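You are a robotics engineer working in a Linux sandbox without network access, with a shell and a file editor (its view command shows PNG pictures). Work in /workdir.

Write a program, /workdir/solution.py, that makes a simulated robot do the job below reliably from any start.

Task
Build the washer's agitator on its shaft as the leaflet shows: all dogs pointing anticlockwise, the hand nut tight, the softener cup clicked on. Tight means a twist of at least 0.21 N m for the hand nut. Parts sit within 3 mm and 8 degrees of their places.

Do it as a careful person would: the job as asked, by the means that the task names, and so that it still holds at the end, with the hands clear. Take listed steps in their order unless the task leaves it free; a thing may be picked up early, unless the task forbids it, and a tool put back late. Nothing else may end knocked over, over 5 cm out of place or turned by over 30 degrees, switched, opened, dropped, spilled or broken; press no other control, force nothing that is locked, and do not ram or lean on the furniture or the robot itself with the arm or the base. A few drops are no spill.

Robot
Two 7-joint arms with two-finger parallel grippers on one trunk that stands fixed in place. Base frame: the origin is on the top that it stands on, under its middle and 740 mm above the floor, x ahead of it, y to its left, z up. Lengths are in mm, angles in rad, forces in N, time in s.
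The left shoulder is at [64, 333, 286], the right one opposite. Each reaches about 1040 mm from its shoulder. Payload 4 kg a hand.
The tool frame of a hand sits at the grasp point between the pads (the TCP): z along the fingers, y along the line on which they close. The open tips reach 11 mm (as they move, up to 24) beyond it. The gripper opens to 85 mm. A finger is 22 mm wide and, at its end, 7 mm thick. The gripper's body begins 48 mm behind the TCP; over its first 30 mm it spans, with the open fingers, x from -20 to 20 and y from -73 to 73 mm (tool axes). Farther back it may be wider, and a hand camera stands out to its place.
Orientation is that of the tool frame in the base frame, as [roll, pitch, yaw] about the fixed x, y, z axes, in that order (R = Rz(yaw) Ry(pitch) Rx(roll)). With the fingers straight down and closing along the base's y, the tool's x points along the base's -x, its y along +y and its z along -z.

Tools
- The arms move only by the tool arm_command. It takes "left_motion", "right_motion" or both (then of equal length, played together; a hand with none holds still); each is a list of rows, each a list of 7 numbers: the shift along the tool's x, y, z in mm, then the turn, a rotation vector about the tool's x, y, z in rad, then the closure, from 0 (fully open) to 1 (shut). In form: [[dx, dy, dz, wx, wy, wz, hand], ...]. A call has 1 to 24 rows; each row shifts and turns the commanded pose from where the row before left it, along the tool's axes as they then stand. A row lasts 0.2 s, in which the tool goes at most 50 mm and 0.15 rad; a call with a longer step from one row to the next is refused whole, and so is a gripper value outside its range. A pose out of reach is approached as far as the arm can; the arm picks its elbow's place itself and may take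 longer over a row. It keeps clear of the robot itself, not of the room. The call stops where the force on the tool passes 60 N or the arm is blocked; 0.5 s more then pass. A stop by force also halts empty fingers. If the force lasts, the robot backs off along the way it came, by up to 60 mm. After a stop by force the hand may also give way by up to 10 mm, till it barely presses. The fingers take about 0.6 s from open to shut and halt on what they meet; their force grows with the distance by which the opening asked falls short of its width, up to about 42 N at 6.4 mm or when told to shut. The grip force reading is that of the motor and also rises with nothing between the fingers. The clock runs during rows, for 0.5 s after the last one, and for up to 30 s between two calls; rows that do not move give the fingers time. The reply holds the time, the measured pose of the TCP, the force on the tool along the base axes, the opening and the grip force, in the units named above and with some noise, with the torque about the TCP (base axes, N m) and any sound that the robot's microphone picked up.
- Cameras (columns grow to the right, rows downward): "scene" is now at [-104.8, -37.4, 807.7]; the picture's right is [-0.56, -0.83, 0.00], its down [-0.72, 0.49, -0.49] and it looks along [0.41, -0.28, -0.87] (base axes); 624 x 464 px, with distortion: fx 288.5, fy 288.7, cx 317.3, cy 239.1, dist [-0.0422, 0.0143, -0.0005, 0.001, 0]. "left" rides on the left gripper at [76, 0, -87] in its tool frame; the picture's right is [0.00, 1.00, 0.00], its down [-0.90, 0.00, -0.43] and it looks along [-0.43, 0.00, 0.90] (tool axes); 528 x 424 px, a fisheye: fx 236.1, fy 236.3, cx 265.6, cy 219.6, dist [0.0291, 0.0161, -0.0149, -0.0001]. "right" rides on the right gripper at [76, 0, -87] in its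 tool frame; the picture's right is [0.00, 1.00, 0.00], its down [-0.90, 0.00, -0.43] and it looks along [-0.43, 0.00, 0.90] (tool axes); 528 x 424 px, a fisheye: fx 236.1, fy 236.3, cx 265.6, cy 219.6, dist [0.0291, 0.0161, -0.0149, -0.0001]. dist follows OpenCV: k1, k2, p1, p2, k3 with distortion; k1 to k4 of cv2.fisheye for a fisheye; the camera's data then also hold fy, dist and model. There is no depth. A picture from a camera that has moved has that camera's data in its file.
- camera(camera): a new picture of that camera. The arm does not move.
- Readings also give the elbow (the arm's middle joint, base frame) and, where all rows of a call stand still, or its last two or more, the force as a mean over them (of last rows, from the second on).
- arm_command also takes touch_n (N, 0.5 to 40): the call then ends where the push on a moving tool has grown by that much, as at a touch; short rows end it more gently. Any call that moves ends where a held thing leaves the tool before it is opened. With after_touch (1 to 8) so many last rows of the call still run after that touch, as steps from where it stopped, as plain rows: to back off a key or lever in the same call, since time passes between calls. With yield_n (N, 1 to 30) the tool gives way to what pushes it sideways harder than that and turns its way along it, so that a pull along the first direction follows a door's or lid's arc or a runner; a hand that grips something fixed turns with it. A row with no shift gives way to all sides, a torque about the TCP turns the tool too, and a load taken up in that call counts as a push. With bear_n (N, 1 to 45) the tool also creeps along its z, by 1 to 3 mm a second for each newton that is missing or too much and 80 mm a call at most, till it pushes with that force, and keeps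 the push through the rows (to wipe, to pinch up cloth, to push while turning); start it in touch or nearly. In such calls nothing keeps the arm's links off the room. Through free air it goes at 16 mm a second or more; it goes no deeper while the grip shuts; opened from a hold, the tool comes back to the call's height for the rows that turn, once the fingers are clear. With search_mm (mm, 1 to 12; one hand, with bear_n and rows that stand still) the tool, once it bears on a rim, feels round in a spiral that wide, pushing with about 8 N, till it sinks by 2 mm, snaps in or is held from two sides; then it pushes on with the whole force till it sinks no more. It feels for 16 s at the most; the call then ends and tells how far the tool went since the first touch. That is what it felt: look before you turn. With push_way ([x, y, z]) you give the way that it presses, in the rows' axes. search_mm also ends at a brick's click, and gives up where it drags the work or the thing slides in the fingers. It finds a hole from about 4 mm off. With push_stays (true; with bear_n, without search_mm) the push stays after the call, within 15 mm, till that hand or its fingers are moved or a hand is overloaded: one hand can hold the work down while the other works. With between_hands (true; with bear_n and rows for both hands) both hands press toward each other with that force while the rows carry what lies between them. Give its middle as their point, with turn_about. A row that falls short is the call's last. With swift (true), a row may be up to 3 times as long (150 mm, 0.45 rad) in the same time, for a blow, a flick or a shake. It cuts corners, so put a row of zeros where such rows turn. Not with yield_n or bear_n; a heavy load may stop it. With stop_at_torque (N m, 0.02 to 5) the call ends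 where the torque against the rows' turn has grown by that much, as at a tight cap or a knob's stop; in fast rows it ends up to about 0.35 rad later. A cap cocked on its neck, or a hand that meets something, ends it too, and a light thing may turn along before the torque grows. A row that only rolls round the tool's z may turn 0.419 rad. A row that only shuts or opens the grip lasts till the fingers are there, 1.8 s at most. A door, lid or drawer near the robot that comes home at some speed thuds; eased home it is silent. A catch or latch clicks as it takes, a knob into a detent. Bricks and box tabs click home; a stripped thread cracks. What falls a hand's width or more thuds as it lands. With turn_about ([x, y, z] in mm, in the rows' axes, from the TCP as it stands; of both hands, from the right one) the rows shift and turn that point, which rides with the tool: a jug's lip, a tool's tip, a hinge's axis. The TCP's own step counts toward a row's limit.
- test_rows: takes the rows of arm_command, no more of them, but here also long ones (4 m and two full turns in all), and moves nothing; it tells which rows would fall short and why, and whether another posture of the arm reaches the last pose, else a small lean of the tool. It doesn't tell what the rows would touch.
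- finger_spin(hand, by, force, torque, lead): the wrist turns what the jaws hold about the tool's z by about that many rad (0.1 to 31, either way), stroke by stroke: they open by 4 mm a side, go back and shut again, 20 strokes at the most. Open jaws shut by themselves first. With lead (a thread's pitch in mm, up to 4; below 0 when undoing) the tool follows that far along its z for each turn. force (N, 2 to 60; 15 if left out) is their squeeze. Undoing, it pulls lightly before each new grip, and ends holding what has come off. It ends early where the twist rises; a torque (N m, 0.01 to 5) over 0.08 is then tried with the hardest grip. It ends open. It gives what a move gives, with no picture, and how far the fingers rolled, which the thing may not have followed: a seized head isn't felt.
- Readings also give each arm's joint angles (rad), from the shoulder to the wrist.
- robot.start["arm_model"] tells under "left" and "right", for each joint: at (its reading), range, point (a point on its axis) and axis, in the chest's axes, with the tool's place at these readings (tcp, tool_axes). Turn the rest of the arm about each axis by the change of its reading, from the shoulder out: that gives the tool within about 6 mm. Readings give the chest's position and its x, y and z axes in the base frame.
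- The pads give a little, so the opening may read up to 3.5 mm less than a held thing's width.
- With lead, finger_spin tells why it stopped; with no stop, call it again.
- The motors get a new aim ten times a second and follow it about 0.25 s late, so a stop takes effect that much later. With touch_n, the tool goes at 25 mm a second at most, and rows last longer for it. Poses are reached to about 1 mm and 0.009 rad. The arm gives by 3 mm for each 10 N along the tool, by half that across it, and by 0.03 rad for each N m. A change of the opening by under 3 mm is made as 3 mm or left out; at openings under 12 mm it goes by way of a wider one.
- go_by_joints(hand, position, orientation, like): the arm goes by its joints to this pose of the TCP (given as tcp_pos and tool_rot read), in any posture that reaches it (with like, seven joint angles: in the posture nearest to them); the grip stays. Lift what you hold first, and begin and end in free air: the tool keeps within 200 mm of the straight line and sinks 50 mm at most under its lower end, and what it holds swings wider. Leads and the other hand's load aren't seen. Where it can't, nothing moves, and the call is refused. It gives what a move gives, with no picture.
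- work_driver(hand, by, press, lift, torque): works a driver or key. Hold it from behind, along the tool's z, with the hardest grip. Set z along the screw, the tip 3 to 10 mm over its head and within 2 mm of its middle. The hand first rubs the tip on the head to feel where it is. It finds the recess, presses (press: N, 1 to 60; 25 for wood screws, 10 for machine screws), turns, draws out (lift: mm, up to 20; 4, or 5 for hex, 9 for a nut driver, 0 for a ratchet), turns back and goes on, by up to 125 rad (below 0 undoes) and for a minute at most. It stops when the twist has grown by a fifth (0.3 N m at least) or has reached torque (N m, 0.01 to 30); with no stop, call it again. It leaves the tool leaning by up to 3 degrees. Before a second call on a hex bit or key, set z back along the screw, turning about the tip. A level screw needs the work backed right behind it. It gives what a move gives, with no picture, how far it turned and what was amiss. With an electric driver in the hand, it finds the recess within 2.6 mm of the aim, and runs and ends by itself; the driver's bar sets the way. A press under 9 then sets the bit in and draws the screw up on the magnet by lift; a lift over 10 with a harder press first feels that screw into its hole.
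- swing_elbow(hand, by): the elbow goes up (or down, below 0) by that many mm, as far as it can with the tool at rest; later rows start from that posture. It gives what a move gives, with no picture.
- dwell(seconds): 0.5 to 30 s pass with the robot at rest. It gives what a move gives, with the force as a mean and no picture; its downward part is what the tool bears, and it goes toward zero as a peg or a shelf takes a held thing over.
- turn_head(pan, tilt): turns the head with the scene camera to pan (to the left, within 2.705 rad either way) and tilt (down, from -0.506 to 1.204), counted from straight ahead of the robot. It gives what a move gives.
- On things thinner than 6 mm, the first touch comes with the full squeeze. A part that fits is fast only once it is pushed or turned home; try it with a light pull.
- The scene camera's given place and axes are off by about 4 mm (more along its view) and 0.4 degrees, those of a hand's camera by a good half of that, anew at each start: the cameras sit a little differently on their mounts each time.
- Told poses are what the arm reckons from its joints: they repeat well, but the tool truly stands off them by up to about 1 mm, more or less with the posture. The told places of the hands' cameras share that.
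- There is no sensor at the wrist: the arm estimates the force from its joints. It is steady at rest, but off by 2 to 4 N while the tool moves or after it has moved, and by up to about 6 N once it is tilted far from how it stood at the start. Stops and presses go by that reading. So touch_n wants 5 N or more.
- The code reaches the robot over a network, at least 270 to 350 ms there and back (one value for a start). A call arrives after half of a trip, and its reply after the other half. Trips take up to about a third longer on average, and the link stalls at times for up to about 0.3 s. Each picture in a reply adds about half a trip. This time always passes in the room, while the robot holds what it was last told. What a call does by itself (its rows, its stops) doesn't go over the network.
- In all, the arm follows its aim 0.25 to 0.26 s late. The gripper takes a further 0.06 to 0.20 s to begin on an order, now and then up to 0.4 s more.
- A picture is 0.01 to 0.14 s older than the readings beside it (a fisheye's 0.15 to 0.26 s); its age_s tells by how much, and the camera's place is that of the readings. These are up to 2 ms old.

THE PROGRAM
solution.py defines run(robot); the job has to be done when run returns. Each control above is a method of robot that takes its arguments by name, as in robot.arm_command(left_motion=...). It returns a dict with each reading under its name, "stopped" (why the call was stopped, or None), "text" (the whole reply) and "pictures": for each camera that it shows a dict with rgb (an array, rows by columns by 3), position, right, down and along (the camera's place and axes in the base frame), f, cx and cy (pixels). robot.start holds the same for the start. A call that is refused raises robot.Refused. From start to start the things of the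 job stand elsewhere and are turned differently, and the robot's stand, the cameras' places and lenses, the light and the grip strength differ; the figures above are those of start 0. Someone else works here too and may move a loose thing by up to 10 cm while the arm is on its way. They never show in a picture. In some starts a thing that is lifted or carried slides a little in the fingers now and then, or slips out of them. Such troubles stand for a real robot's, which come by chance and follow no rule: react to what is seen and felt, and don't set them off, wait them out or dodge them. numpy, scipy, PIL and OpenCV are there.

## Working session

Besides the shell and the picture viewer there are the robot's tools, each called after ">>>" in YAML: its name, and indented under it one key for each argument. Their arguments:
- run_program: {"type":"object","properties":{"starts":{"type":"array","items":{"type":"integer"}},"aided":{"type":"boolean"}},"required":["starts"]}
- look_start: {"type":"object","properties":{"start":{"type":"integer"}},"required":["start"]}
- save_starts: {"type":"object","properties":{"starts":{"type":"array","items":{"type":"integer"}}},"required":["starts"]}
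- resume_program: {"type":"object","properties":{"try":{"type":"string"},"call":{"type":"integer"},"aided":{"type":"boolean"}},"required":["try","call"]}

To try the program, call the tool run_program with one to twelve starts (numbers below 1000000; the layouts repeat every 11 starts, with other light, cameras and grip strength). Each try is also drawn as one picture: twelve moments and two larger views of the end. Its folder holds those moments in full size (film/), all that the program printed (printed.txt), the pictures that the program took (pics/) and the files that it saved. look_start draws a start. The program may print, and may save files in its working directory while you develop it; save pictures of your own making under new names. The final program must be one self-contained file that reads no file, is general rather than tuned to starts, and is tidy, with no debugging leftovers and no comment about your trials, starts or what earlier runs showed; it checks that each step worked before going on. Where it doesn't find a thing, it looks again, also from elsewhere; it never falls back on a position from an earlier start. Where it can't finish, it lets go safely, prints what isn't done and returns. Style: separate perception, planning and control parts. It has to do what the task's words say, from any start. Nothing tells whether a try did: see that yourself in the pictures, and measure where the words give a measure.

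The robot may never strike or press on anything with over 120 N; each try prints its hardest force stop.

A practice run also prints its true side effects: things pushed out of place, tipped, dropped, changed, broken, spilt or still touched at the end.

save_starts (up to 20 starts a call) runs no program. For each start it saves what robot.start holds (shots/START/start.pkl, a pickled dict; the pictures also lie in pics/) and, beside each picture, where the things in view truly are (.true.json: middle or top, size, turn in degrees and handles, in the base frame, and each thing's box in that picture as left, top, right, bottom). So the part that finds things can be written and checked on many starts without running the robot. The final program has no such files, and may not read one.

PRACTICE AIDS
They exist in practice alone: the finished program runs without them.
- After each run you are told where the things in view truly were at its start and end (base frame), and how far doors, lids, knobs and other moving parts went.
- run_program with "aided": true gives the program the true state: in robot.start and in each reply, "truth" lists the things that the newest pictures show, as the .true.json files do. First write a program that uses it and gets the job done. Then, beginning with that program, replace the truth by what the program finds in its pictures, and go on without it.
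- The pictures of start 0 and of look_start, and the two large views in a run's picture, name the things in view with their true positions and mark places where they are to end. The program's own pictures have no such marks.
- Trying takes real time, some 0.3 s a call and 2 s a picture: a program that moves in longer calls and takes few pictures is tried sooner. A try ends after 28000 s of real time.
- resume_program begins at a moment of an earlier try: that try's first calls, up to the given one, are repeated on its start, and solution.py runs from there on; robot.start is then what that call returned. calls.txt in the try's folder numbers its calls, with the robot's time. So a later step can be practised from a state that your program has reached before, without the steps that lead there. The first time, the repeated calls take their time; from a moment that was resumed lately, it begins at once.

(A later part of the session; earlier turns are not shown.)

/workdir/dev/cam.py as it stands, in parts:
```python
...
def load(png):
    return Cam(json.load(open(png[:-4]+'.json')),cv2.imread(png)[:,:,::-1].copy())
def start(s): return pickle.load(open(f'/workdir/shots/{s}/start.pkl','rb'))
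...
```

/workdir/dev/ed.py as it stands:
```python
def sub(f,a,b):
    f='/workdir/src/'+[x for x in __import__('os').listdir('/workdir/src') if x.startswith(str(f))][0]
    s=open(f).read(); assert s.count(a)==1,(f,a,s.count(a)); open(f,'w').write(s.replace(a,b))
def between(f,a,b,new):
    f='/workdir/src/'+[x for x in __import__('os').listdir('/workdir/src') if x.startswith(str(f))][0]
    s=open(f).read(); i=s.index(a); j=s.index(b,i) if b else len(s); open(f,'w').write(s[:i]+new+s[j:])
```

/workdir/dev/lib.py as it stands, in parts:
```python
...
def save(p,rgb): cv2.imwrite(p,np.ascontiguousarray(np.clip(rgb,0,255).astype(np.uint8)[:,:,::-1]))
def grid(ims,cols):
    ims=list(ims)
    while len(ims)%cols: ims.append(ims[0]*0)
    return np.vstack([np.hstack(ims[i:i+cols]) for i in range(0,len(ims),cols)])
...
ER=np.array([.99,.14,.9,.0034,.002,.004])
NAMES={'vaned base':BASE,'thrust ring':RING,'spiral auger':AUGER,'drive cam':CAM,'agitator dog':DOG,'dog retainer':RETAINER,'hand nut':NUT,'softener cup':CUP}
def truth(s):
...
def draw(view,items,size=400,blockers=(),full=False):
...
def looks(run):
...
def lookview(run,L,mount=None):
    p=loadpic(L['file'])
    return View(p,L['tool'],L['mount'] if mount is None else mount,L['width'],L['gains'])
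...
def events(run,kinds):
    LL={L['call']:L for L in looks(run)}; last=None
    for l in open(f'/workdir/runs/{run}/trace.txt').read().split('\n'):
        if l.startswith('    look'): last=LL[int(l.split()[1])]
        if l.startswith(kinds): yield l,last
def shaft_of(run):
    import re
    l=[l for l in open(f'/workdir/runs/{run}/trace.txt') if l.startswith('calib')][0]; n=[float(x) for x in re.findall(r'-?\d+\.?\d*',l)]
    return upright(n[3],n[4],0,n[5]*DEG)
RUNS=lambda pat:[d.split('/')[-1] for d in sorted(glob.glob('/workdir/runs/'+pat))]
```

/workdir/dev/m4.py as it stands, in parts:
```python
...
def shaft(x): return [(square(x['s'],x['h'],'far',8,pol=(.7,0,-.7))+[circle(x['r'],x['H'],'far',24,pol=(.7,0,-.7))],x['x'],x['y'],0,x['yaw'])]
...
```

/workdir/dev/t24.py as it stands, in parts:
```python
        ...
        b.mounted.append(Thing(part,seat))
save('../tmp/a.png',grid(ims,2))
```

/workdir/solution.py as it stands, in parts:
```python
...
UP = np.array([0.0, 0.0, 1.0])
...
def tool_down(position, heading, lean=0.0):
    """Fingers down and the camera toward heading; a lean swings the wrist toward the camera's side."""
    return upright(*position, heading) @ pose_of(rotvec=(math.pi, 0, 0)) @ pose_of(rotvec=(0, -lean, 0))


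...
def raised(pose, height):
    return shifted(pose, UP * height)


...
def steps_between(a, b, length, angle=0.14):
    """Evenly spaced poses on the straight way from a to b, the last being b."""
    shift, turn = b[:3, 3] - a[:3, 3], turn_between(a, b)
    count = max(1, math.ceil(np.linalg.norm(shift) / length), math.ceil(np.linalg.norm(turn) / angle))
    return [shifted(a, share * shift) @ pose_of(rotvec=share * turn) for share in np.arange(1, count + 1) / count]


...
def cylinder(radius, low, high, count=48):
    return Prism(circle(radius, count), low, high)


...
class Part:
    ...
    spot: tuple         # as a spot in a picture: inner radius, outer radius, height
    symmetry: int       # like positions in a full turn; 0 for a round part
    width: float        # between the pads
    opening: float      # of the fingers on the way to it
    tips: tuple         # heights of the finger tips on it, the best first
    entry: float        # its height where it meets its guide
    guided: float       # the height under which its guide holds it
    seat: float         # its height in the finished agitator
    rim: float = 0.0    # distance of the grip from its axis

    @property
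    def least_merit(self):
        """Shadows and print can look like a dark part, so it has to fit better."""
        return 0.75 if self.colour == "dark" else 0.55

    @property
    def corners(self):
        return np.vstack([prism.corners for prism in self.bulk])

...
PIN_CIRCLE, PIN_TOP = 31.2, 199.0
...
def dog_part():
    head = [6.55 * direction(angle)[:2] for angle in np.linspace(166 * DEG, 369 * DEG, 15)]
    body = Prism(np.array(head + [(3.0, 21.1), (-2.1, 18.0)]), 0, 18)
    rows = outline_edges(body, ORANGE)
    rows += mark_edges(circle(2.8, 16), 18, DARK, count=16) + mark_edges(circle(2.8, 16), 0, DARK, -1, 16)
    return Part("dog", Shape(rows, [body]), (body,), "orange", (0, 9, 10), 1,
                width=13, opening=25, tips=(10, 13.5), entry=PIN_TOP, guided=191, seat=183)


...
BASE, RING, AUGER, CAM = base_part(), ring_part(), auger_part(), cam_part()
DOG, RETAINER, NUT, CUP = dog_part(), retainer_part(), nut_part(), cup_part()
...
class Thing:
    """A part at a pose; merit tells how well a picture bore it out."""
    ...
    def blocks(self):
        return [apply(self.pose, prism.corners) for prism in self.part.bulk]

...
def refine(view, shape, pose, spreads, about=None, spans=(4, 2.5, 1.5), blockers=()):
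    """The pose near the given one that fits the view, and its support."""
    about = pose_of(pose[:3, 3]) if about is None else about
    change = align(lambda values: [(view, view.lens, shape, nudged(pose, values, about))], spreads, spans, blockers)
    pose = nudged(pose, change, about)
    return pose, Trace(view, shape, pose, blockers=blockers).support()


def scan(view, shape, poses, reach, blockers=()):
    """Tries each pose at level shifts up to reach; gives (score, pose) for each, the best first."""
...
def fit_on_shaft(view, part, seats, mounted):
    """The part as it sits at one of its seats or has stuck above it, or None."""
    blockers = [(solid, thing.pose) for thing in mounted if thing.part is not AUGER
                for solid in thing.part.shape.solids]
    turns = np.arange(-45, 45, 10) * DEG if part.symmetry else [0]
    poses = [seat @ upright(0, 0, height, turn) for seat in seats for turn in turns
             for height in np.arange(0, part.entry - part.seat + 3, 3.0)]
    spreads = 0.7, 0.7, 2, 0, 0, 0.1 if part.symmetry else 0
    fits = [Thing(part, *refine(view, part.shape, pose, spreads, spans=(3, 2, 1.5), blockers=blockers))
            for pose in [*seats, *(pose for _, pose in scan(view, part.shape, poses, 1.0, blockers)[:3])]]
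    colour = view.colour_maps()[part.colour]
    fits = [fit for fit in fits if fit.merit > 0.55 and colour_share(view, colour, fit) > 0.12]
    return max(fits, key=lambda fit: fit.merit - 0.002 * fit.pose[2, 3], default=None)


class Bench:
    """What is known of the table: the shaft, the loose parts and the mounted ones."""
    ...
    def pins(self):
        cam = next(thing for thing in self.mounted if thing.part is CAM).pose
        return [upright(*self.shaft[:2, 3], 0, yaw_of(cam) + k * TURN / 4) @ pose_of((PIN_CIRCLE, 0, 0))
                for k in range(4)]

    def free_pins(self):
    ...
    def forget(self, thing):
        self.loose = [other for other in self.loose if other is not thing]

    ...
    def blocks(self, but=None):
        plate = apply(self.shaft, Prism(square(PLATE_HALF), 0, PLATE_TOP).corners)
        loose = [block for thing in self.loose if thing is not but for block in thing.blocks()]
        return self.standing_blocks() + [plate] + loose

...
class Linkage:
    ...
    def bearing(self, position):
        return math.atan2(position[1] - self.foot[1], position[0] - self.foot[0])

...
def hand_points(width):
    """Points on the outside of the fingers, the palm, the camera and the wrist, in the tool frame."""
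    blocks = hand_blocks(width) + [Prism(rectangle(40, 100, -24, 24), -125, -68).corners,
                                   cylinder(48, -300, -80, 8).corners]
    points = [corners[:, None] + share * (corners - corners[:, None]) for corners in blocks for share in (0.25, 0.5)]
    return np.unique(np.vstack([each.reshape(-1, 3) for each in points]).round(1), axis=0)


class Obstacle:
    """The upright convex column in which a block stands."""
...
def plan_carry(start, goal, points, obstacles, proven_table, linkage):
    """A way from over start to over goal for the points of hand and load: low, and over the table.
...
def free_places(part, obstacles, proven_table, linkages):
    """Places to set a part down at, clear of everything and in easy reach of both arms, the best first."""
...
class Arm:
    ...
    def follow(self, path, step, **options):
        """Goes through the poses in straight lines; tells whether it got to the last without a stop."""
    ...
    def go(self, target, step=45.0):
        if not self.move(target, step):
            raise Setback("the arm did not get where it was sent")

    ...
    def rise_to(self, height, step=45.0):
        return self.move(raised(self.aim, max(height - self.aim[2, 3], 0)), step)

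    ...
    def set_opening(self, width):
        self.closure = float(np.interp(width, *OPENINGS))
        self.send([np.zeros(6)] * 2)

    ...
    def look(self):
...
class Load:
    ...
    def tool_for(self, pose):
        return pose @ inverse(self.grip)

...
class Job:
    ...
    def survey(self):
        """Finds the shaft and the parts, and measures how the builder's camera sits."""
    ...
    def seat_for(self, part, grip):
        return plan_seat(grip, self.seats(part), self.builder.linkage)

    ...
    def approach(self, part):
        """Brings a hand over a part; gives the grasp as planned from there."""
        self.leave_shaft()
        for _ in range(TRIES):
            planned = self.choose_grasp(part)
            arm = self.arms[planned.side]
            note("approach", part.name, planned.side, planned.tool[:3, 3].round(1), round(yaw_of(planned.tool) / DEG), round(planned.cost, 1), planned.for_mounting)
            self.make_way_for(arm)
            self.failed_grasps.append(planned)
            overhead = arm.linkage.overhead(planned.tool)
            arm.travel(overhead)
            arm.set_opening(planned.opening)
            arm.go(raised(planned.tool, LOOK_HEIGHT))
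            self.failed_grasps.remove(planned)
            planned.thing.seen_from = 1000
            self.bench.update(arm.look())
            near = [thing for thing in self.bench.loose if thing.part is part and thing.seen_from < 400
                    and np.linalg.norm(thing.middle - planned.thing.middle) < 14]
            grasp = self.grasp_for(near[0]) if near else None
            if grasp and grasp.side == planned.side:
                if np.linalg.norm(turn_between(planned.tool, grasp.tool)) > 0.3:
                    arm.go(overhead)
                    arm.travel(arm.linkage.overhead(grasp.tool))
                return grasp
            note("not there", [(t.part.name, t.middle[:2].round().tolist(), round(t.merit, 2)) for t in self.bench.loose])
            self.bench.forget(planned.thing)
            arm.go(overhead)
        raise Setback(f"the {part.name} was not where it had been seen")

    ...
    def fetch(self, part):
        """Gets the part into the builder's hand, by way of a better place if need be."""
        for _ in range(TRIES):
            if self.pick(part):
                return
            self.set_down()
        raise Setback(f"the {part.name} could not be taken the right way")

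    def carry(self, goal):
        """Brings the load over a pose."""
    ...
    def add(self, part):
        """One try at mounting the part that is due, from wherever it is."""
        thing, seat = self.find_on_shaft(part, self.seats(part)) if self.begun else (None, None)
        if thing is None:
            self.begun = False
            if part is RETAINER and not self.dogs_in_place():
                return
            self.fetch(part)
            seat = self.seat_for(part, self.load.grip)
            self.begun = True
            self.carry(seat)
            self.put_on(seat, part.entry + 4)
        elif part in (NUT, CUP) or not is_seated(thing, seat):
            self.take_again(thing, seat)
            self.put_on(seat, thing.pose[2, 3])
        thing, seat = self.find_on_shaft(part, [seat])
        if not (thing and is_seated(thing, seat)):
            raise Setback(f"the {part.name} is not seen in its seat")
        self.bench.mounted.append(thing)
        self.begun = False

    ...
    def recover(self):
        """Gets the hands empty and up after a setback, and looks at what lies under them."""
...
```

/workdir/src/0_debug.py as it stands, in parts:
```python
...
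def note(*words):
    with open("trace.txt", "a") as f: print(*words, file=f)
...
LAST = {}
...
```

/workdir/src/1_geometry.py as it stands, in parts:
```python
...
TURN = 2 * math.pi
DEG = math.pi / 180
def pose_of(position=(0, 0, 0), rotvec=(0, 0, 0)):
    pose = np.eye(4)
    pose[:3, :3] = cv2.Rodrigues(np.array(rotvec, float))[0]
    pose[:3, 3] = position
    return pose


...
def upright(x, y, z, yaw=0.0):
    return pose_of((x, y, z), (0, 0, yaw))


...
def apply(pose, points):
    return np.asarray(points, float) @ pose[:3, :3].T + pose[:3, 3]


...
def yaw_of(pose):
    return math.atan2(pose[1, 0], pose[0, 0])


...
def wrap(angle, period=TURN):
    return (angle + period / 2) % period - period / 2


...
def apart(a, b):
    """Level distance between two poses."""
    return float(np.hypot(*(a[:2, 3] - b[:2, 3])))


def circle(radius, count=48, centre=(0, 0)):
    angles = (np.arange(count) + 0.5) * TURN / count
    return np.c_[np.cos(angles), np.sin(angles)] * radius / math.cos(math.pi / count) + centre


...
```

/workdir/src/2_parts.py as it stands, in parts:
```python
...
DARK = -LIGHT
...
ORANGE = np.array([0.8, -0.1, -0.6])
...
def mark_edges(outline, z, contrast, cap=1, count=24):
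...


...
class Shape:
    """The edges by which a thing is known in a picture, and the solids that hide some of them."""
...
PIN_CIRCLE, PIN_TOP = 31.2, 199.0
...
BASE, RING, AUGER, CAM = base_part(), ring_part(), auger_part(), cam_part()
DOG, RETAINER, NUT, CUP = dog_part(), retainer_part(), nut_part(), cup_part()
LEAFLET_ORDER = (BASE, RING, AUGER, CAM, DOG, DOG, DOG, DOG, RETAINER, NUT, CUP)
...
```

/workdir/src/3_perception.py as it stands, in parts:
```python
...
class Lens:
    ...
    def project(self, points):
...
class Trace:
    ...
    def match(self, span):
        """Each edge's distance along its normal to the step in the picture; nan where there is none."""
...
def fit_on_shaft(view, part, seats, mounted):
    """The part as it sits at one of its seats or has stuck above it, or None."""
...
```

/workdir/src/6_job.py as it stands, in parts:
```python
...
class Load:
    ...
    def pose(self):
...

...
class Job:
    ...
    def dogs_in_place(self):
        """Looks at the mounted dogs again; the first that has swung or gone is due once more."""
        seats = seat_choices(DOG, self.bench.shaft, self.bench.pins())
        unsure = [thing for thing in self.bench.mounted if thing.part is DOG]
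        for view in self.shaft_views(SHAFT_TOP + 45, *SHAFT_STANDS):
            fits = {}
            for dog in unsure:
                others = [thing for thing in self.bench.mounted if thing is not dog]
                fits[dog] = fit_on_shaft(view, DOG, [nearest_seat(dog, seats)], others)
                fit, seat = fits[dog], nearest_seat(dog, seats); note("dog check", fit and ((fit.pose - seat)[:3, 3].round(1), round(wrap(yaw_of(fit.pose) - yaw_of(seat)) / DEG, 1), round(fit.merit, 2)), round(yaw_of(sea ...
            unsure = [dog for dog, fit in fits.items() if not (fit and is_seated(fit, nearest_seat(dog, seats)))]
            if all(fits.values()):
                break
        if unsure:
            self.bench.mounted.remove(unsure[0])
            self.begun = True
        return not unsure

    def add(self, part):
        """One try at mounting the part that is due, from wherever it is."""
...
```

View /workdir/tmp/a.png

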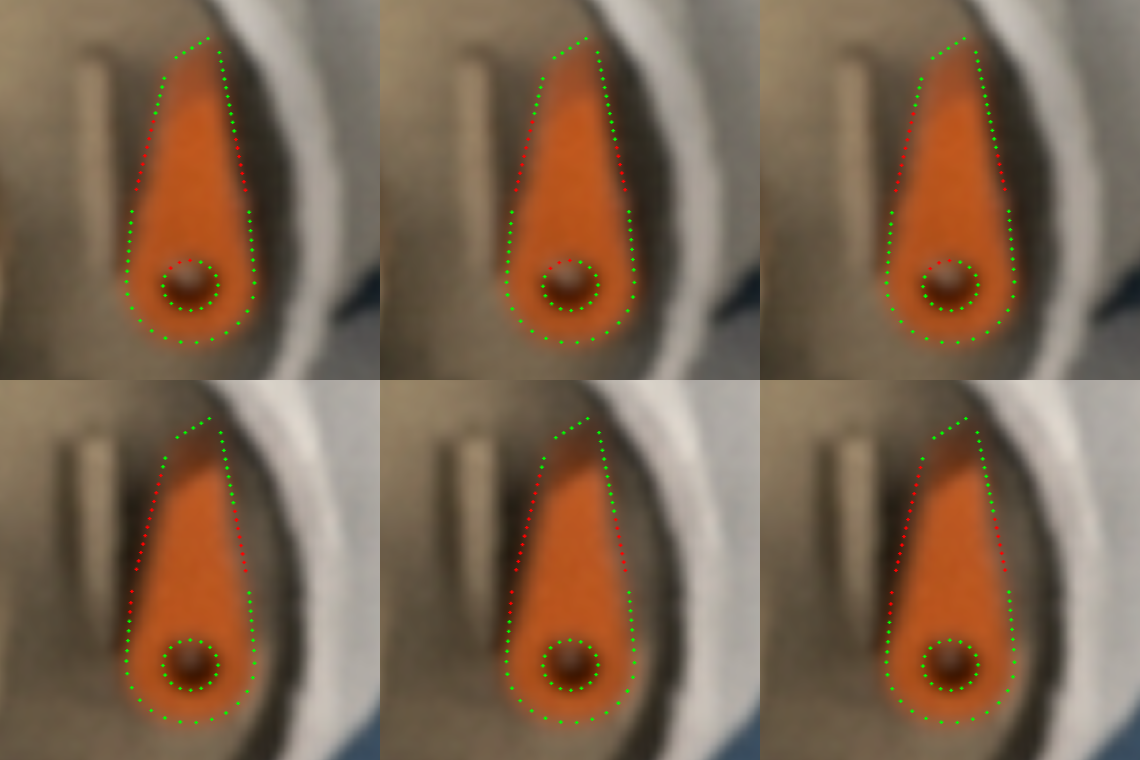

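```bash
cd /workdir/dev; cat > t25.py <<'E'
from lib import *
import dataclasses
body=DOG.bulk[0]
TOP=Shape(mark_edges(body.outline,18,ORANGE,count=56)+mark_edges(circle(2.8,16),18,DARK,count=16))
DOG2=dataclasses.replace(DOG,shape=TOP); E=[]; ims=[]
for run in RUNS('02[356]_*'):
    sh=shaft_of(run); seen=set()
    for l,L in events(run,('confirm dog','dog check')):
        if L['call'] in seen: continue
        seen.add(L['call']); v=lookview(run,L); pins=[sh@upright(0,0,0,j*TURN/4)@pose_of((PIN_CIRCLE,0,183)) for j in range(4)]
        seats=[min(pins,key=lambda p:apart(p,L['tool']))] if apart(L['tool'],sh)<50 else pins
        for seat in seats:
            q=[q for q in L['truth'] if q['name']=='agitator dog' and np.linalg.norm(np.array(q['centre'])-apply(seat,DOG.middle))<8]
            if not q: continue
            r=[]
            for p in (DOG,DOG2):
                t=fit_on_shaft(v,p,[seat],[]); r+=[wrap(yaw_of(t.pose)-q[0]['yaw']*DEG)/DEG,t.pose[2,3]-183,t.merit] if t else [np.nan]*3
            E.append(r+[len(seats)])
            if not abs(r[3])<2 or abs(wrap(q[0]['yaw'],90))>5: print(run,L['call'],q[0]['yaw'],np.round(r,2)); ims.append(draw(v,[(TOP,t.pose if t else seat)],380))
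E=np.array(E)
for n in (1,4): print(n,(E[:,6]==n).sum(),np.nanpercentile(E[E[:,6]==n],[0,5,50,95,100],axis=0).T.round(2)[:6].tolist())
L=[L for L in looks('026_start19') if L['call']==206][0]; print([q for q in L['truth'] if 'dog' in q['name']],L['tool'][:3,3])
ims.append(draw(lookview('026_start19',L),[(CAM.shape,upright(200,-250,177))],380))
save('../tmp/a.png',grid(ims[-6:],3))
E
python3 t25.py; grep -n -A16 "approach dog right \[305.1" ../runs/026_start19/trace.txt | tail -3 | cut -c1-200;  sed -n '/approach dog right \[305.1/,/confirm dog/p' ../runs/026_start19/trace.txt | tail -12 | cut -c1-200
```

```text
025_start13 203 -91.0 [ 1.8  -0.57  0.96  2.18  2.21  0.94]
025_start14 183 81.0 [ 1.15 -1.71  0.9   1.77 -0.49  0.97]
025_start14 247 -99.0 [ 0.92 -1.52  0.99  1.62 -0.46  0.88]
026_start16 188 -91.0 [ 1.84 -1.08  0.79  2.07 -0.6   0.95]
026_start19 206 14.0 [-1.17  0.25  0.79 -0.27  0.99  0.82]
1 49 [[-1.23, -0.43, 0.55, 1.86, 2.3], [-1.71, -1.63, -0.98, 0.29, 0.58], [0.71, 0.73, 0.82, 0.99, 1.0], [-0.9, -0.42, 0.62, 1.82, 2.18], [-1.52, -0.95, -0.37, 0.72, 2.21], [0.82, 0.95, 1.0, 1.0, 1.0]]
4 10 [[-0.11, -0.09, 0.7, 1.21, 1.26], [-1.33, -1.31, -0.56, 0.45, 0.95], [0.69, 0.69, 0.72, 0.83, 0.86], [0.07, 0.12, 0.37, 1.07, 1.14], [-0.92, -0.81, 0.04, 0.25, 0.27], [1.0, 1.0, 1.0, 1.0, 1.0]]
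[{'name': 'agitator dog', 'centre': [207.0, -281.0, 192.0], 'size': [13.0, 28.0, 18.0], 'yaw': -91.0, 'tilt': 0, 'foot_top_z': [183.0, 201.0]}, {'name': 'agitator dog', 'centre': [334.0, 75.0, 9.0], 'size': [13.0, 28.0, 18.0], 'yaw': -130.0, 'tilt': 0, 'foot_top_z': [0.0, 18.0]}, {'name': 'agitator dog', 'centre': [229.0, -242.0, 192.0], 'size': [13.0, 28.0, 18.0], 'yaw': 14.0, 'tilt': 0, 'foot_top_z': [183.0, 201.0]}, {'name': 'agitator dog', 'centre': [68.0, -62.0, 9.0], 'size': [13.0, 28.0, 18.0], 'yaw': 179.0, 'tilt': 0, 'foot_top_z': [0.0, 18.0]}, {'name': 'dog retainer', 'centre': [395.0, -461.0, 8.0], 'size': [76.0, 76.0, 16.0], 'yaw': -153.0, 'tilt': 0, 'foot_top_z': [0.0, 16.0]}] [ 232.  -250.1  276.2]
203-    198 r 348.6 [301.4, -194.9, 186.3] [3.137, 0.0, 1.438] F [-0.5, -1.3, -0.3] w 12.8 28.6 q [0.1, 0.1, -0.5, 2.2, 0.1, 0.8, 0.8] 
204-    199 r 351.5 [231.8, -250.3, 271.1] [3.136, -0.002, 1.572] F [-0.9, -1.8, -1.3] w 12.8 28.7 q [-0.0, -0.3, -0.3, 2.2, -0.1, 1.2, 1.3] 
205-    200 r 352.9 [231.5, -250.3, 238.7] [3.138, 0.0, 1.574] F [-0.2, -1.0, -1.7] w 12.8 29.2 q [-0.0, -0.2, -0.3, 2.3, -0.1, 1.1, 1.3] 
    197 r 342.7 [304.8, 132.6, 55.3] [3.138, 0.001, 0.473] F [-1.3, 0.9, -0.6] w 12.8 28.8 q [1.1, 0.8, -0.0, 1.6, 0.0, 0.8, -0.6] 
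carry [70, 70, 70, 70, 70, 70, 70, 70, 70, 70, 70, 70, 70, 70, 70, 70, 70, 84, 134, 174, 198, 217, 241, 253, 271, 271]
    198 r 348.6 [301.4, -194.9, 186.3] [3.137, 0.0, 1.438] F [-0.5, -1.3, -0.3] w 12.8 28.6 q [0.1, 0.1, -0.5, 2.2, 0.1, 0.8, 0.8] 
    199 r 351.5 [231.8, -250.3, 271.1] [3.136, -0.002, 1.572] F [-0.9, -1.8, -1.3] w 12.8 28.7 q [-0.0, -0.3, -0.3, 2.2, -0.1, 1.2, 1.3] 
    200 r 352.9 [231.5, -250.3, 238.7] [3.138, 0.0, 1.574] F [-0.2, -1.0, -1.7] w 12.8 29.2 q [-0.0, -0.2, -0.3, 2.3, -0.1, 1.1, 1.3] 
    201 r 353.9 [231.4, -250.3, 237.9] [3.138, 0.0, 1.574] F [0.7, 0.6, -1.7] w 12.8 28.6 q [-0.0, -0.2, -0.3, 2.3, -0.1, 1.1, 1.3] 
    202 r 355.9 [232.3, -250.2, 217.0] [3.138, -0.002, 1.574] F [-1.3, -1.2, 3.8] w 12.8 29.1 q [-0.0, -0.2, -0.4, 2.3, -0.1, 1.0, 1.3] {'touch_n': 12}
lowered dog [ 0.9  0.  -0.8] 182.2 True
    203 r 357.9 [232.4, -250.2, 217.2] [3.136, 0.0, 1.574] F [0.9, -3.1, -0.9] w 17.2 0.1 q [-0.0, -0.2, -0.4, 2.3, -0.1, 1.0, 1.3] 
    204 r 359.6 [232.0, -250.0, 276.7] [3.136, -0.002, 1.574] F [-0.5, -0.4, -1.0] w 17.6 0.1 q [0.0, -0.3, -0.3, 2.2, -0.1, 1.2, 1.3] 
    look 206
confirm dog [-0.2  0.1  0. ] -0.4 1.0
```

View /workdir/tmp/a.png

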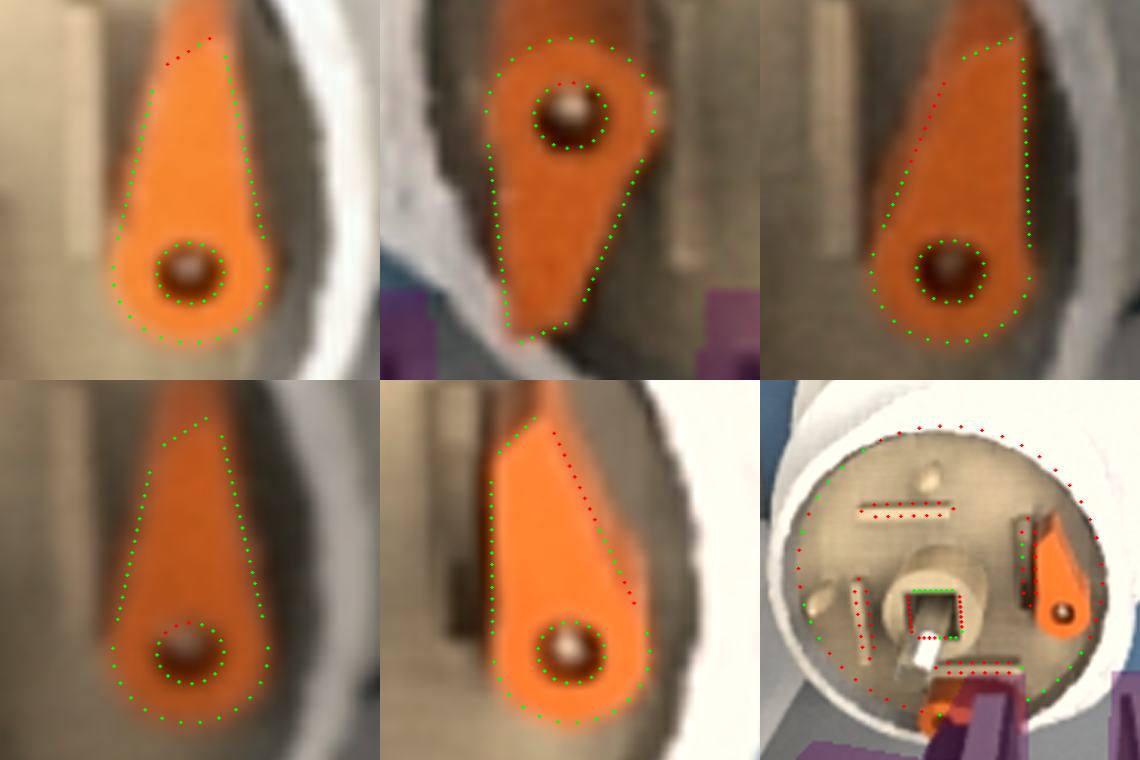

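```bash
cd /workdir/dev; python3 - <<'E'
from ed import *
sub(2,'''    rim: float = 0.0    # distance of the grip from its axis
''','''    rim: float = 0.0    # distance of the grip from its axis
    face: Shape = None  # what shows best on the shaft, if not its whole shape
''')
sub(2,'''    return Part("dog", Shape(rows, [body]), (body,), "orange", (0, 9, 10), 1,
                width=13, opening=25, tips=(10, 13.5), entry=PIN_TOP, guided=191, seat=183)''','''    face = Shape(mark_edges(body.outline, 18, ORANGE, count=56) + mark_edges(circle(2.8, 16), 18, DARK, count=16))
    return Part("dog", Shape(rows, [body]), (body,), "orange", (0, 9, 10), 1,
                width=13, opening=25, tips=(10, 13.5), entry=PIN_TOP, guided=191, seat=183, face=face)''')
sub(3,'''    fits = [Thing(part, *refine(view, part.shape, pose, spreads, spans=(3, 2, 1.5), blockers=blockers))
            for pose in [*seats, *(pose for _, pose in scan(view, part.shape, poses, 1.0, blockers)[:3])]]''','''    shape = part.face or part.shape
    fits = [Thing(part, *refine(view, shape, pose, spreads, spans=(3, 2, 1.5), blockers=blockers))
            for pose in [*seats, *(pose for _, pose in scan(view, shape, poses, 1.0, blockers)[:3])]]''')
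sub(6,'''        self.bench.mounted.append(thing)
        self.begun = False''','''        self.bench.mounted.append(Thing(part, seat))
        self.begun = False''')
sub(3,'''        cam = next(thing for thing in self.mounted if thing.part is CAM).pose
        return [upright(*self.shaft[:2, 3], 0, yaw_of(cam) + k * TURN / 4) @ pose_of((PIN_CIRCLE, 0, 0))
                for k in range(4)]
''','''        return [self.shaft @ upright(0, 0, 0, k * TURN / 4) @ pose_of((PIN_CIRCLE, 0, 0)) for k in range(4)]
''')
sub(6,'''            self.bench.forget(planned.thing)
            arm.go(overhead)''','''            if not near:
                self.bench.forget(planned.thing)
            arm.go(overhead)''')
E
cat > build.sh <<'E'
#!/bin/bash
# dev build: with trace notes; $1 = optional experiment file
cd /workdir; cat src/1_*.py src/2_*.py src/3_*.py src/4_*.py src/5_*.py src/6_*.py > solution.py; printf '\n\n' >> solution.py
[ -n "$1" ] && cat dev/$1 >> solution.py
cat src/0_debug.py >> solution.py
python3 -c "import ast;ast.parse(open('/workdir/solution.py').read())" && python3 -m pyflakes solution.py 2>/dev/null; wc -l solution.py
E
cat > x_drop.py <<'E'
def run(robot):
    job = Job(robot); job.survey(); arm = job.builder
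    rng = np.random.default_rng(int(abs(robot.start['right_tcp_pos'][0]) * 10))
    high = rng.random() < 0.5 if False else HIGH
    for part in (BASE, RING, AUGER) + ((CAM,) if high else ()):
        job.add(part)
    for part in ((DOG, DOG, DOG, DOG, RETAINER, NUT, CUP) if high else (CAM, DOG, DOG, DOG, RETAINER, NUT, CUP)):
        try:
            job.fetch(part); load = job.load
            seat = job.seat_for(part, load.grip)
            points = np.vstack([hand_points(arm.width), apply(load.grip, part.filling)])
            path = plan_carry(arm.aim, load.tool_for(seat), points, [Obstacle(b) for b in job.bench.blocks()], Obstacle(job.bench.table), arm.linkage)
            if high:
                fine = [p for a, b in zip(path, path[1:]) for p in steps_between(a, b, 22)]
                first = next(i for i, p in enumerate(fine) if (p @ load.grip)[2, 3] > 50 and apart(p, job.bench.shaft) < 220)
                k = int(rng.integers(first, len(fine) - 1))
                arm.follow([path[0]] + fine[:k + 1], 22)
            else:
                place = free_places(part, [Obstacle(b) for b in job.bench.blocks()], Obstacle(job.bench.table), job.linkages)[0]
                job.carry(upright(*place, arm.linkage.bearing(place) + 90 * DEG - yaw_of(load.tool_for(np.eye(4)))))
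                arm.rise_to(100 + (40 if part is CUP else 0))
                arm.go(arm.aim @ pose_of(rotvec=(0, (100 if part in (CAM, RETAINER, NUT) else rng.uniform(60, 100)) * DEG, 0)))
                if part in (CAM, RETAINER, NUT): arm.go(arm.aim @ pose_of(rotvec=(0, 0, 0)))
            at = load.pose
            arm.set_opening(min(part.width + 30, 85)); job.load = None
            arm.rise_to(300)
            arm.set_opening(85)
            note("DROPPED", part.name, at[:3, 3].round())
            c = at[:3, 3] * (1, 1, 0); b = arm.linkage.bearing(c)
            if not high: arm.go(tool_down(c + UP * 300, b))
            view = arm.look(); T = [q for q in LAST['truth'] if q['name'].split()[-1] == part.name.split()[-1] and q['centre'][2] > -50]
            old = [t.middle for t in job.bench.loose if t.part is part] + SEEN.get(part.name, [])
            T = [q for q in T if all(np.linalg.norm(np.array(q['centre']) - o) > 8 for o in old)]
            note("TRUTH", T)
            if T:
                c = np.array(min(T, key=lambda q: np.linalg.norm(np.array(q['centre']) - c))['centre']); SEEN.setdefault(part.name, []).append(c); b = arm.linkage.bearing(c)
                z = 280 if np.hypot(*(c[:2] - job.bench.shaft[:2, 3])) < 170 else 130 + part.height * 0.5
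                for tw in (-60, 0, 60):
                    tool = tool_down((c[0], c[1], z), b + tw * DEG)
                    arm.go(raised(tool, arm.aim[2, 3] - z)); arm.go(tool); arm.look(); note("FALLEN", part.name, c.tolist())
                job.bench.loose.append(Thing(CUP if part is CUP else CAM, upright(c[0], c[1], 0), 5.0)) if False else None
                job.bench.mounted_extra = None
                EXTRA.append(apply(upright(c[0], c[1], 0), cylinder(part.radius + 5, 0, part.height + 10, 8).corners))
                arm.rise_to(320)
        except Setback as s:
            note("SETBACK", s); job.recover()
SEEN = {}; EXTRA = []
_sb = Bench.blocks
Bench.blocks = lambda self, but=None: _sb(self, but) + EXTRA
_up = Bench.update
def _update(self, view):
    _up(self, view); self.loose = [t for t in self.loose if all(np.linalg.norm((t.middle - c)[:2]) > 25 for cs in SEEN.values() for c in cs)]
Bench.update = _update
Job.search = lambda self, parts, lookouts: None
HIGH = False
E
./build.sh x_drop.py
```

```text
1690 solution.py
```

>>> run_program:
  starts: [12,18]
  aided: true

```text
start 12: the program crashed; ended at 552 s after 286 calls; force stops 0; side effects: agitator retainer is still touched; picture: runs/027_start12/film.png
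truly, at the start (base frame, mm): vaned base middle [187.0, -560.0, 83.0], turned 75.0 degrees; thrust ring middle [404.0, -223.0, 4.0], turned 0.0 degrees; spiral auger middle [136.0, 12.0, 47.0], turned 93.0 degrees; drive cam middle [366.0, -56.0, 12.0], turned -138.0 degrees; agitator dog middle [388.0, 173.0, 9.0], turned -22.0 degrees; agitator dog middle [234.0, -29.0, 9.0], turned 180.0 degrees; agitator dog middle [318.0, 114.0, 9.0], turned -21.0 degrees; agitator dog middle [430.0, -154.0, 9.0], turned 163.0 degrees; dog retainer middle [379.0, -556.0, 8.0], turned 21.0 degrees; hand nut middle [379.0, 95.0, 9.0], turned -67.0 degrees; softener cup middle [201.0, 236.0, 48.0], turned -74.0 degrees
truly, at the end (base frame, mm): vaned base middle [199.0, -249.0, 95.0], turned -180.0 degrees; thrust ring middle [199.0, -249.0, 93.0], turned 15.0 degrees; spiral auger middle [199.0, -249.0, 144.0], turned 57.0 degrees; drive cam middle [108.0, 112.0, 12.0], turned -20.0 degrees; agitator dog middle [333.0, -47.0, 9.0], turned 40.0 degrees; agitator dog middle [284.0, -10.0, 9.0], turned -102.0 degrees; agitator dog middle [340.0, 74.0, 5.0], turned -22.0 degrees; agitator dog middle [430.0, -154.0, 9.0], turned 163.0 degrees; dog retainer middle [165.0, -31.0, 125.0], turned -75.0 degrees; hand nut middle [379.0, 95.0, 9.0], turned -67.0 degrees; softener cup middle [201.0, 236.0, 48.0], turned -74.0 degrees
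Traceback (most recent call last):
  File "solution.py", line 1629, in run
    arm.go(arm.aim @ pose_of(rotvec=(0, (100 if part in (CAM, RETAINER, NUT) else rng.uniform(60, 100)) * DEG, 0)))
    ~~~~~~^^^^^^^^^^^^^^^^^^^^^^^^^^^^^^^^^^^^^^^^^^^^^^^^^^^^^^^^^^^^^^^^^^^^^^^^^^^^^^^^^^^^^^^^^^^^^^^^^^^^^^^^^
  File "solution.py", line 1097, in go
    raise Setback("the arm did not get where it was sent")
<run_path>.Setback: the arm did not get where it was sent

During handling of the above exception, another exception occurred:

Traceback (most recent call last):
  File "solution.py", line 1688, in run
    try: _run(Counted(robot))
         ~~~~^^^^^^^^^^^^^^^^
  File "solution.py", line 1653, in run
    note("SETBACK", s); job.recover()
                        ~~~~~~~~~~~^^
  File "solution.py", line 1567, in recover
    self.put_back()
    ~~~~~~~~~~~~~^^
  File "solution.py", line 1561, in put_back
    self.set_down()
    ~~~~~~~~~~~~~^^
  File "solution.py", line 1409, in set_down
    self.carry(pose)
    ~~~~~~~~~~^^^^^^
  File "solution.py", line 1385, in carry
    raise Setback(f"the arm was stopped while it carried the {load.part.name}")
<run_path>.Setback: the arm was stopped while it carried the retainer

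start 18: the program ran to its end; ended at 605 s after 331 calls; force stops 0; side effects: agitator dog on the floor; picture: runs/027_start18/film.png
truly, at the start (base frame, mm): vaned base middle [182.0, -548.0, 83.0], turned 146.0 degrees; thrust ring middle [391.0, -313.0, 4.0], turned 47.0 degrees; spiral auger middle [193.0, 15.0, 47.0], turned 82.0 degrees; drive cam middle [408.0, 29.0, 12.0], turned -17.0 degrees; agitator dog middle [358.0, -75.0, 9.0], turned -13.0 degrees; agitator dog middle [355.0, 164.0, 9.0], turned 73.0 degrees; agitator dog middle [209.0, 170.0, 9.0], turned 32.0 degrees; agitator dog middle [392.0, 227.0, 9.0], turned 38.0 degrees; dog retainer middle [396.0, -446.0, 8.0], turned 124.0 degrees; hand nut middle [314.0, 41.0, 9.0], turned 133.0 degrees; softener cup middle [114.0, 170.0, 48.0], turned -19.0 degrees
truly, at the end (base frame, mm): vaned base middle [200.0, -250.0, 95.0], turned -89.0 degrees; thrust ring middle [201.0, -250.0, 93.0], turned 70.0 degrees; spiral auger middle [200.0, -249.0, 144.0], turned 36.0 degrees; drive cam middle [397.0, 96.0, 12.0], turned -15.0 degrees; agitator dog middle [51.0, 36.0, 5.0], turned -103.0 degrees; agitator dog middle [29.0, -414.0, -735.0], turned 78.0 degrees; agitator dog middle [209.0, 170.0, 9.0], turned 32.0 degrees; agitator dog middle [161.0, -1.0, 5.0], turned 158.0 degrees; dog retainer middle [366.0, -70.0, 8.0], turned 74.0 degrees; hand nut middle [237.0, 56.0, 9.0], turned -178.0 degrees; softener cup middle [417.0, 160.0, 51.0], turned 90.0 degrees
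calls 331
```

```bash
cd /workdir; for s in 12 18; do grep -v '^    ' runs/027_start$s/trace.txt | grep -E "DROPPED|TRUTH|SETBACK" | cut -c1-260; done; grep -B3 -A1 "SETBACK" runs/027_start12/trace.txt | cut -c1-330 | head -20; cd dev; cat > t26.py <<'E'
from lib import *
import re
def fallen(runs):
    for run in runs:
        G={}
        for l,L in events(run,'FALLEN'):
            nm,c=re.match(r'FALLEN (.*) (\[.*\])',l).groups(); G.setdefault((nm,c),[]).append(L)
        for (nm,c),Ls in G.items():
            part=[p for p in LEAFLET_ORDER if p.name==nm][0]; c=np.array(eval(c))
            q=[q for L in Ls for q in L['truth'] if np.linalg.norm(np.array(q['centre'])-c)<6]
            yield run,part,(q[0] if q else None),c,[lookview(run,L) for L in Ls]
def crop(v,c,r,size=200):
    p=v.lens.project(np.array([c]))[0]; half=max(12,np.abs(v.lens.project(c+r*np.r_[np.eye(3),-np.eye(3)])-p).max()*1.3); k=size/2/half
    return cv2.warpAffine(np.clip(v.rgb,0,255).astype(np.uint8),np.array([[k,0,size/2-k*p[0]],[0,k,size/2-k*p[1]]]),(size,size),flags=cv2.INTER_CUBIC)
if __name__=='__main__':
    ims=[]
    for run,part,q,c,vs in fallen(sys.argv[1:]):
        print(run,part.name,q and (q['centre'],q['yaw'],q['tilt'],q['foot_top_z'])); ims+=[crop(v,c,max(part.radius,part.height/2)*1.1) for v in vs]
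    save('../tmp/a.png',grid(ims,6))
E
python3 t26.py 027_start12 027_start18
```

```text
DROPPED drive cam [156.  91. 108.]
TRUTH [{'name': 'drive cam', 'centre': [108.0, 112.0, 12.0], 'size': [82.0, 82.0, 24.0], 'yaw': -20.0, 'tilt': 0, 'foot_top_z': [0.0, 25.0]}]
DROPPED dog [220.  94. 102.]
TRUTH [{'name': 'agitator dog', 'centre': [340.0, 74.0, 5.0], 'size': [13.0, 28.0, 18.0], 'yaw': -22.0, 'tilt': 90, 'foot_top_z': [-3.0, 14.0]}]
DROPPED dog [305. -17.  99.]
TRUTH [{'name': 'agitator dog', 'centre': [333.0, -47.0, 9.0], 'size': [13.0, 28.0, 18.0], 'yaw': 40.0, 'tilt': 180, 'foot_top_z': [0.0, 18.0]}]
DROPPED dog [178.  15. 103.]
TRUTH [{'name': 'agitator dog', 'centre': [284.0, -10.0, 9.0], 'size': [13.0, 28.0, 18.0], 'yaw': -102.0, 'tilt': 0, 'foot_top_z': [0.0, 18.0]}]
SETBACK the arm did not get where it was sent
SETBACK the fingers did not close on the drive cam
DROPPED dog [139.  11.  89.]
TRUTH [{'name': 'agitator dog', 'centre': [51.0, 36.0, 5.0], 'size': [13.0, 28.0, 18.0], 'yaw': -103.0, 'tilt': 90, 'foot_top_z': [-3.0, 14.0]}]
DROPPED dog [139.  11.  91.]
TRUTH [{'name': 'agitator dog', 'centre': [161.0, -1.0, 5.0], 'size': [13.0, 28.0, 18.0], 'yaw': 158.0, 'tilt': 90, 'foot_top_z': [-3.0, 14.0]}]
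DROPPED dog [367. -14.  95.]
TRUTH []
DROPPED retainer [350. -19. 105.]
TRUTH [{'name': 'dog retainer', 'centre': [366.0, -70.0, 8.0], 'size': [76.0, 76.0, 16.0], 'yaw': 74.0, 'tilt': 180, 'foot_top_z': [0.0, 16.0]}]
DROPPED hand nut [246.  73. 104.]
TRUTH [{'name': 'hand nut', 'centre': [237.0, 56.0, 9.0], 'size': [32.0, 32.0, 17.0], 'yaw': -178.0, 'tilt': 180, 'foot_top_z': [0.0, 17.0]}]
DROPPED softener cup [231. 219.  95.]
TRUTH [{'name': 'softener cup', 'centre': [417.0, 160.0, 51.0], 'size': [102.0, 102.0, 97.0], 'yaw': 90.0, 'tilt': 150, 'foot_top_z': [-22.0, 124.0]}]
    283 r 543.1 [169.2, -19.2, 64.2] [-3.14, -0.007, 2.8] F [-0.2, 1.8, 0.6] w 23.8 38.9 q [0.7, 0.6, -0.8, 2.2, 0.8, 0.6, 0.8] 
    284 r 544.3 [169.9, -19.4, 99.9] [-3.14, -0.007, 2.8] F [-1.1, 2.4, -0.4] w 23.8 38.8 q [0.6, 0.6, -0.9, 2.2, 0.7, 0.7, 0.9] 
    285 r 548.0 [172.0, -19.3, 102.3] [0.04, -1.431, -0.386] F [0.8, 2.6, -0.2] w 23.8 38.6 q [-0.2, 1.9, -1.2, 1.6, 0.2, 1.3, 1.9]  the right forearm leant on something, up to 26 N stops so far: 1 stopped in row 13 (right hand): the arm was blocked (forearm on something outside); the commanded pose is now 
SETBACK the arm did not get where it was sent
set down [170. -20.   0.]
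027_start12 drive cam ([108.0, 112.0, 12.0], -20.0, 0, [0.0, 25.0])
027_start12 dog ([340.0, 74.0, 5.0], -22.0, 90, [-3.0, 14.0])
027_start12 dog ([333.0, -47.0, 9.0], 40.0, 180, [0.0, 18.0])
027_start12 dog ([284.0, -10.0, 9.0], -102.0, 0, [0.0, 18.0])
027_start18 dog ([51.0, 36.0, 5.0], -103.0, 90, [-3.0, 14.0])
027_start18 dog ([161.0, -1.0, 5.0], 158.0, 90, [-3.0, 14.0])
027_start18 retainer ([366.0, -70.0, 8.0], 74.0, 180, [0.0, 16.0])
027_start18 hand nut ([237.0, 56.0, 9.0], -178.0, 180, [0.0, 17.0])
027_start18 softener cup ([417.0, 160.0, 51.0], 90.0, 150, [-22.0, 124.0])
```

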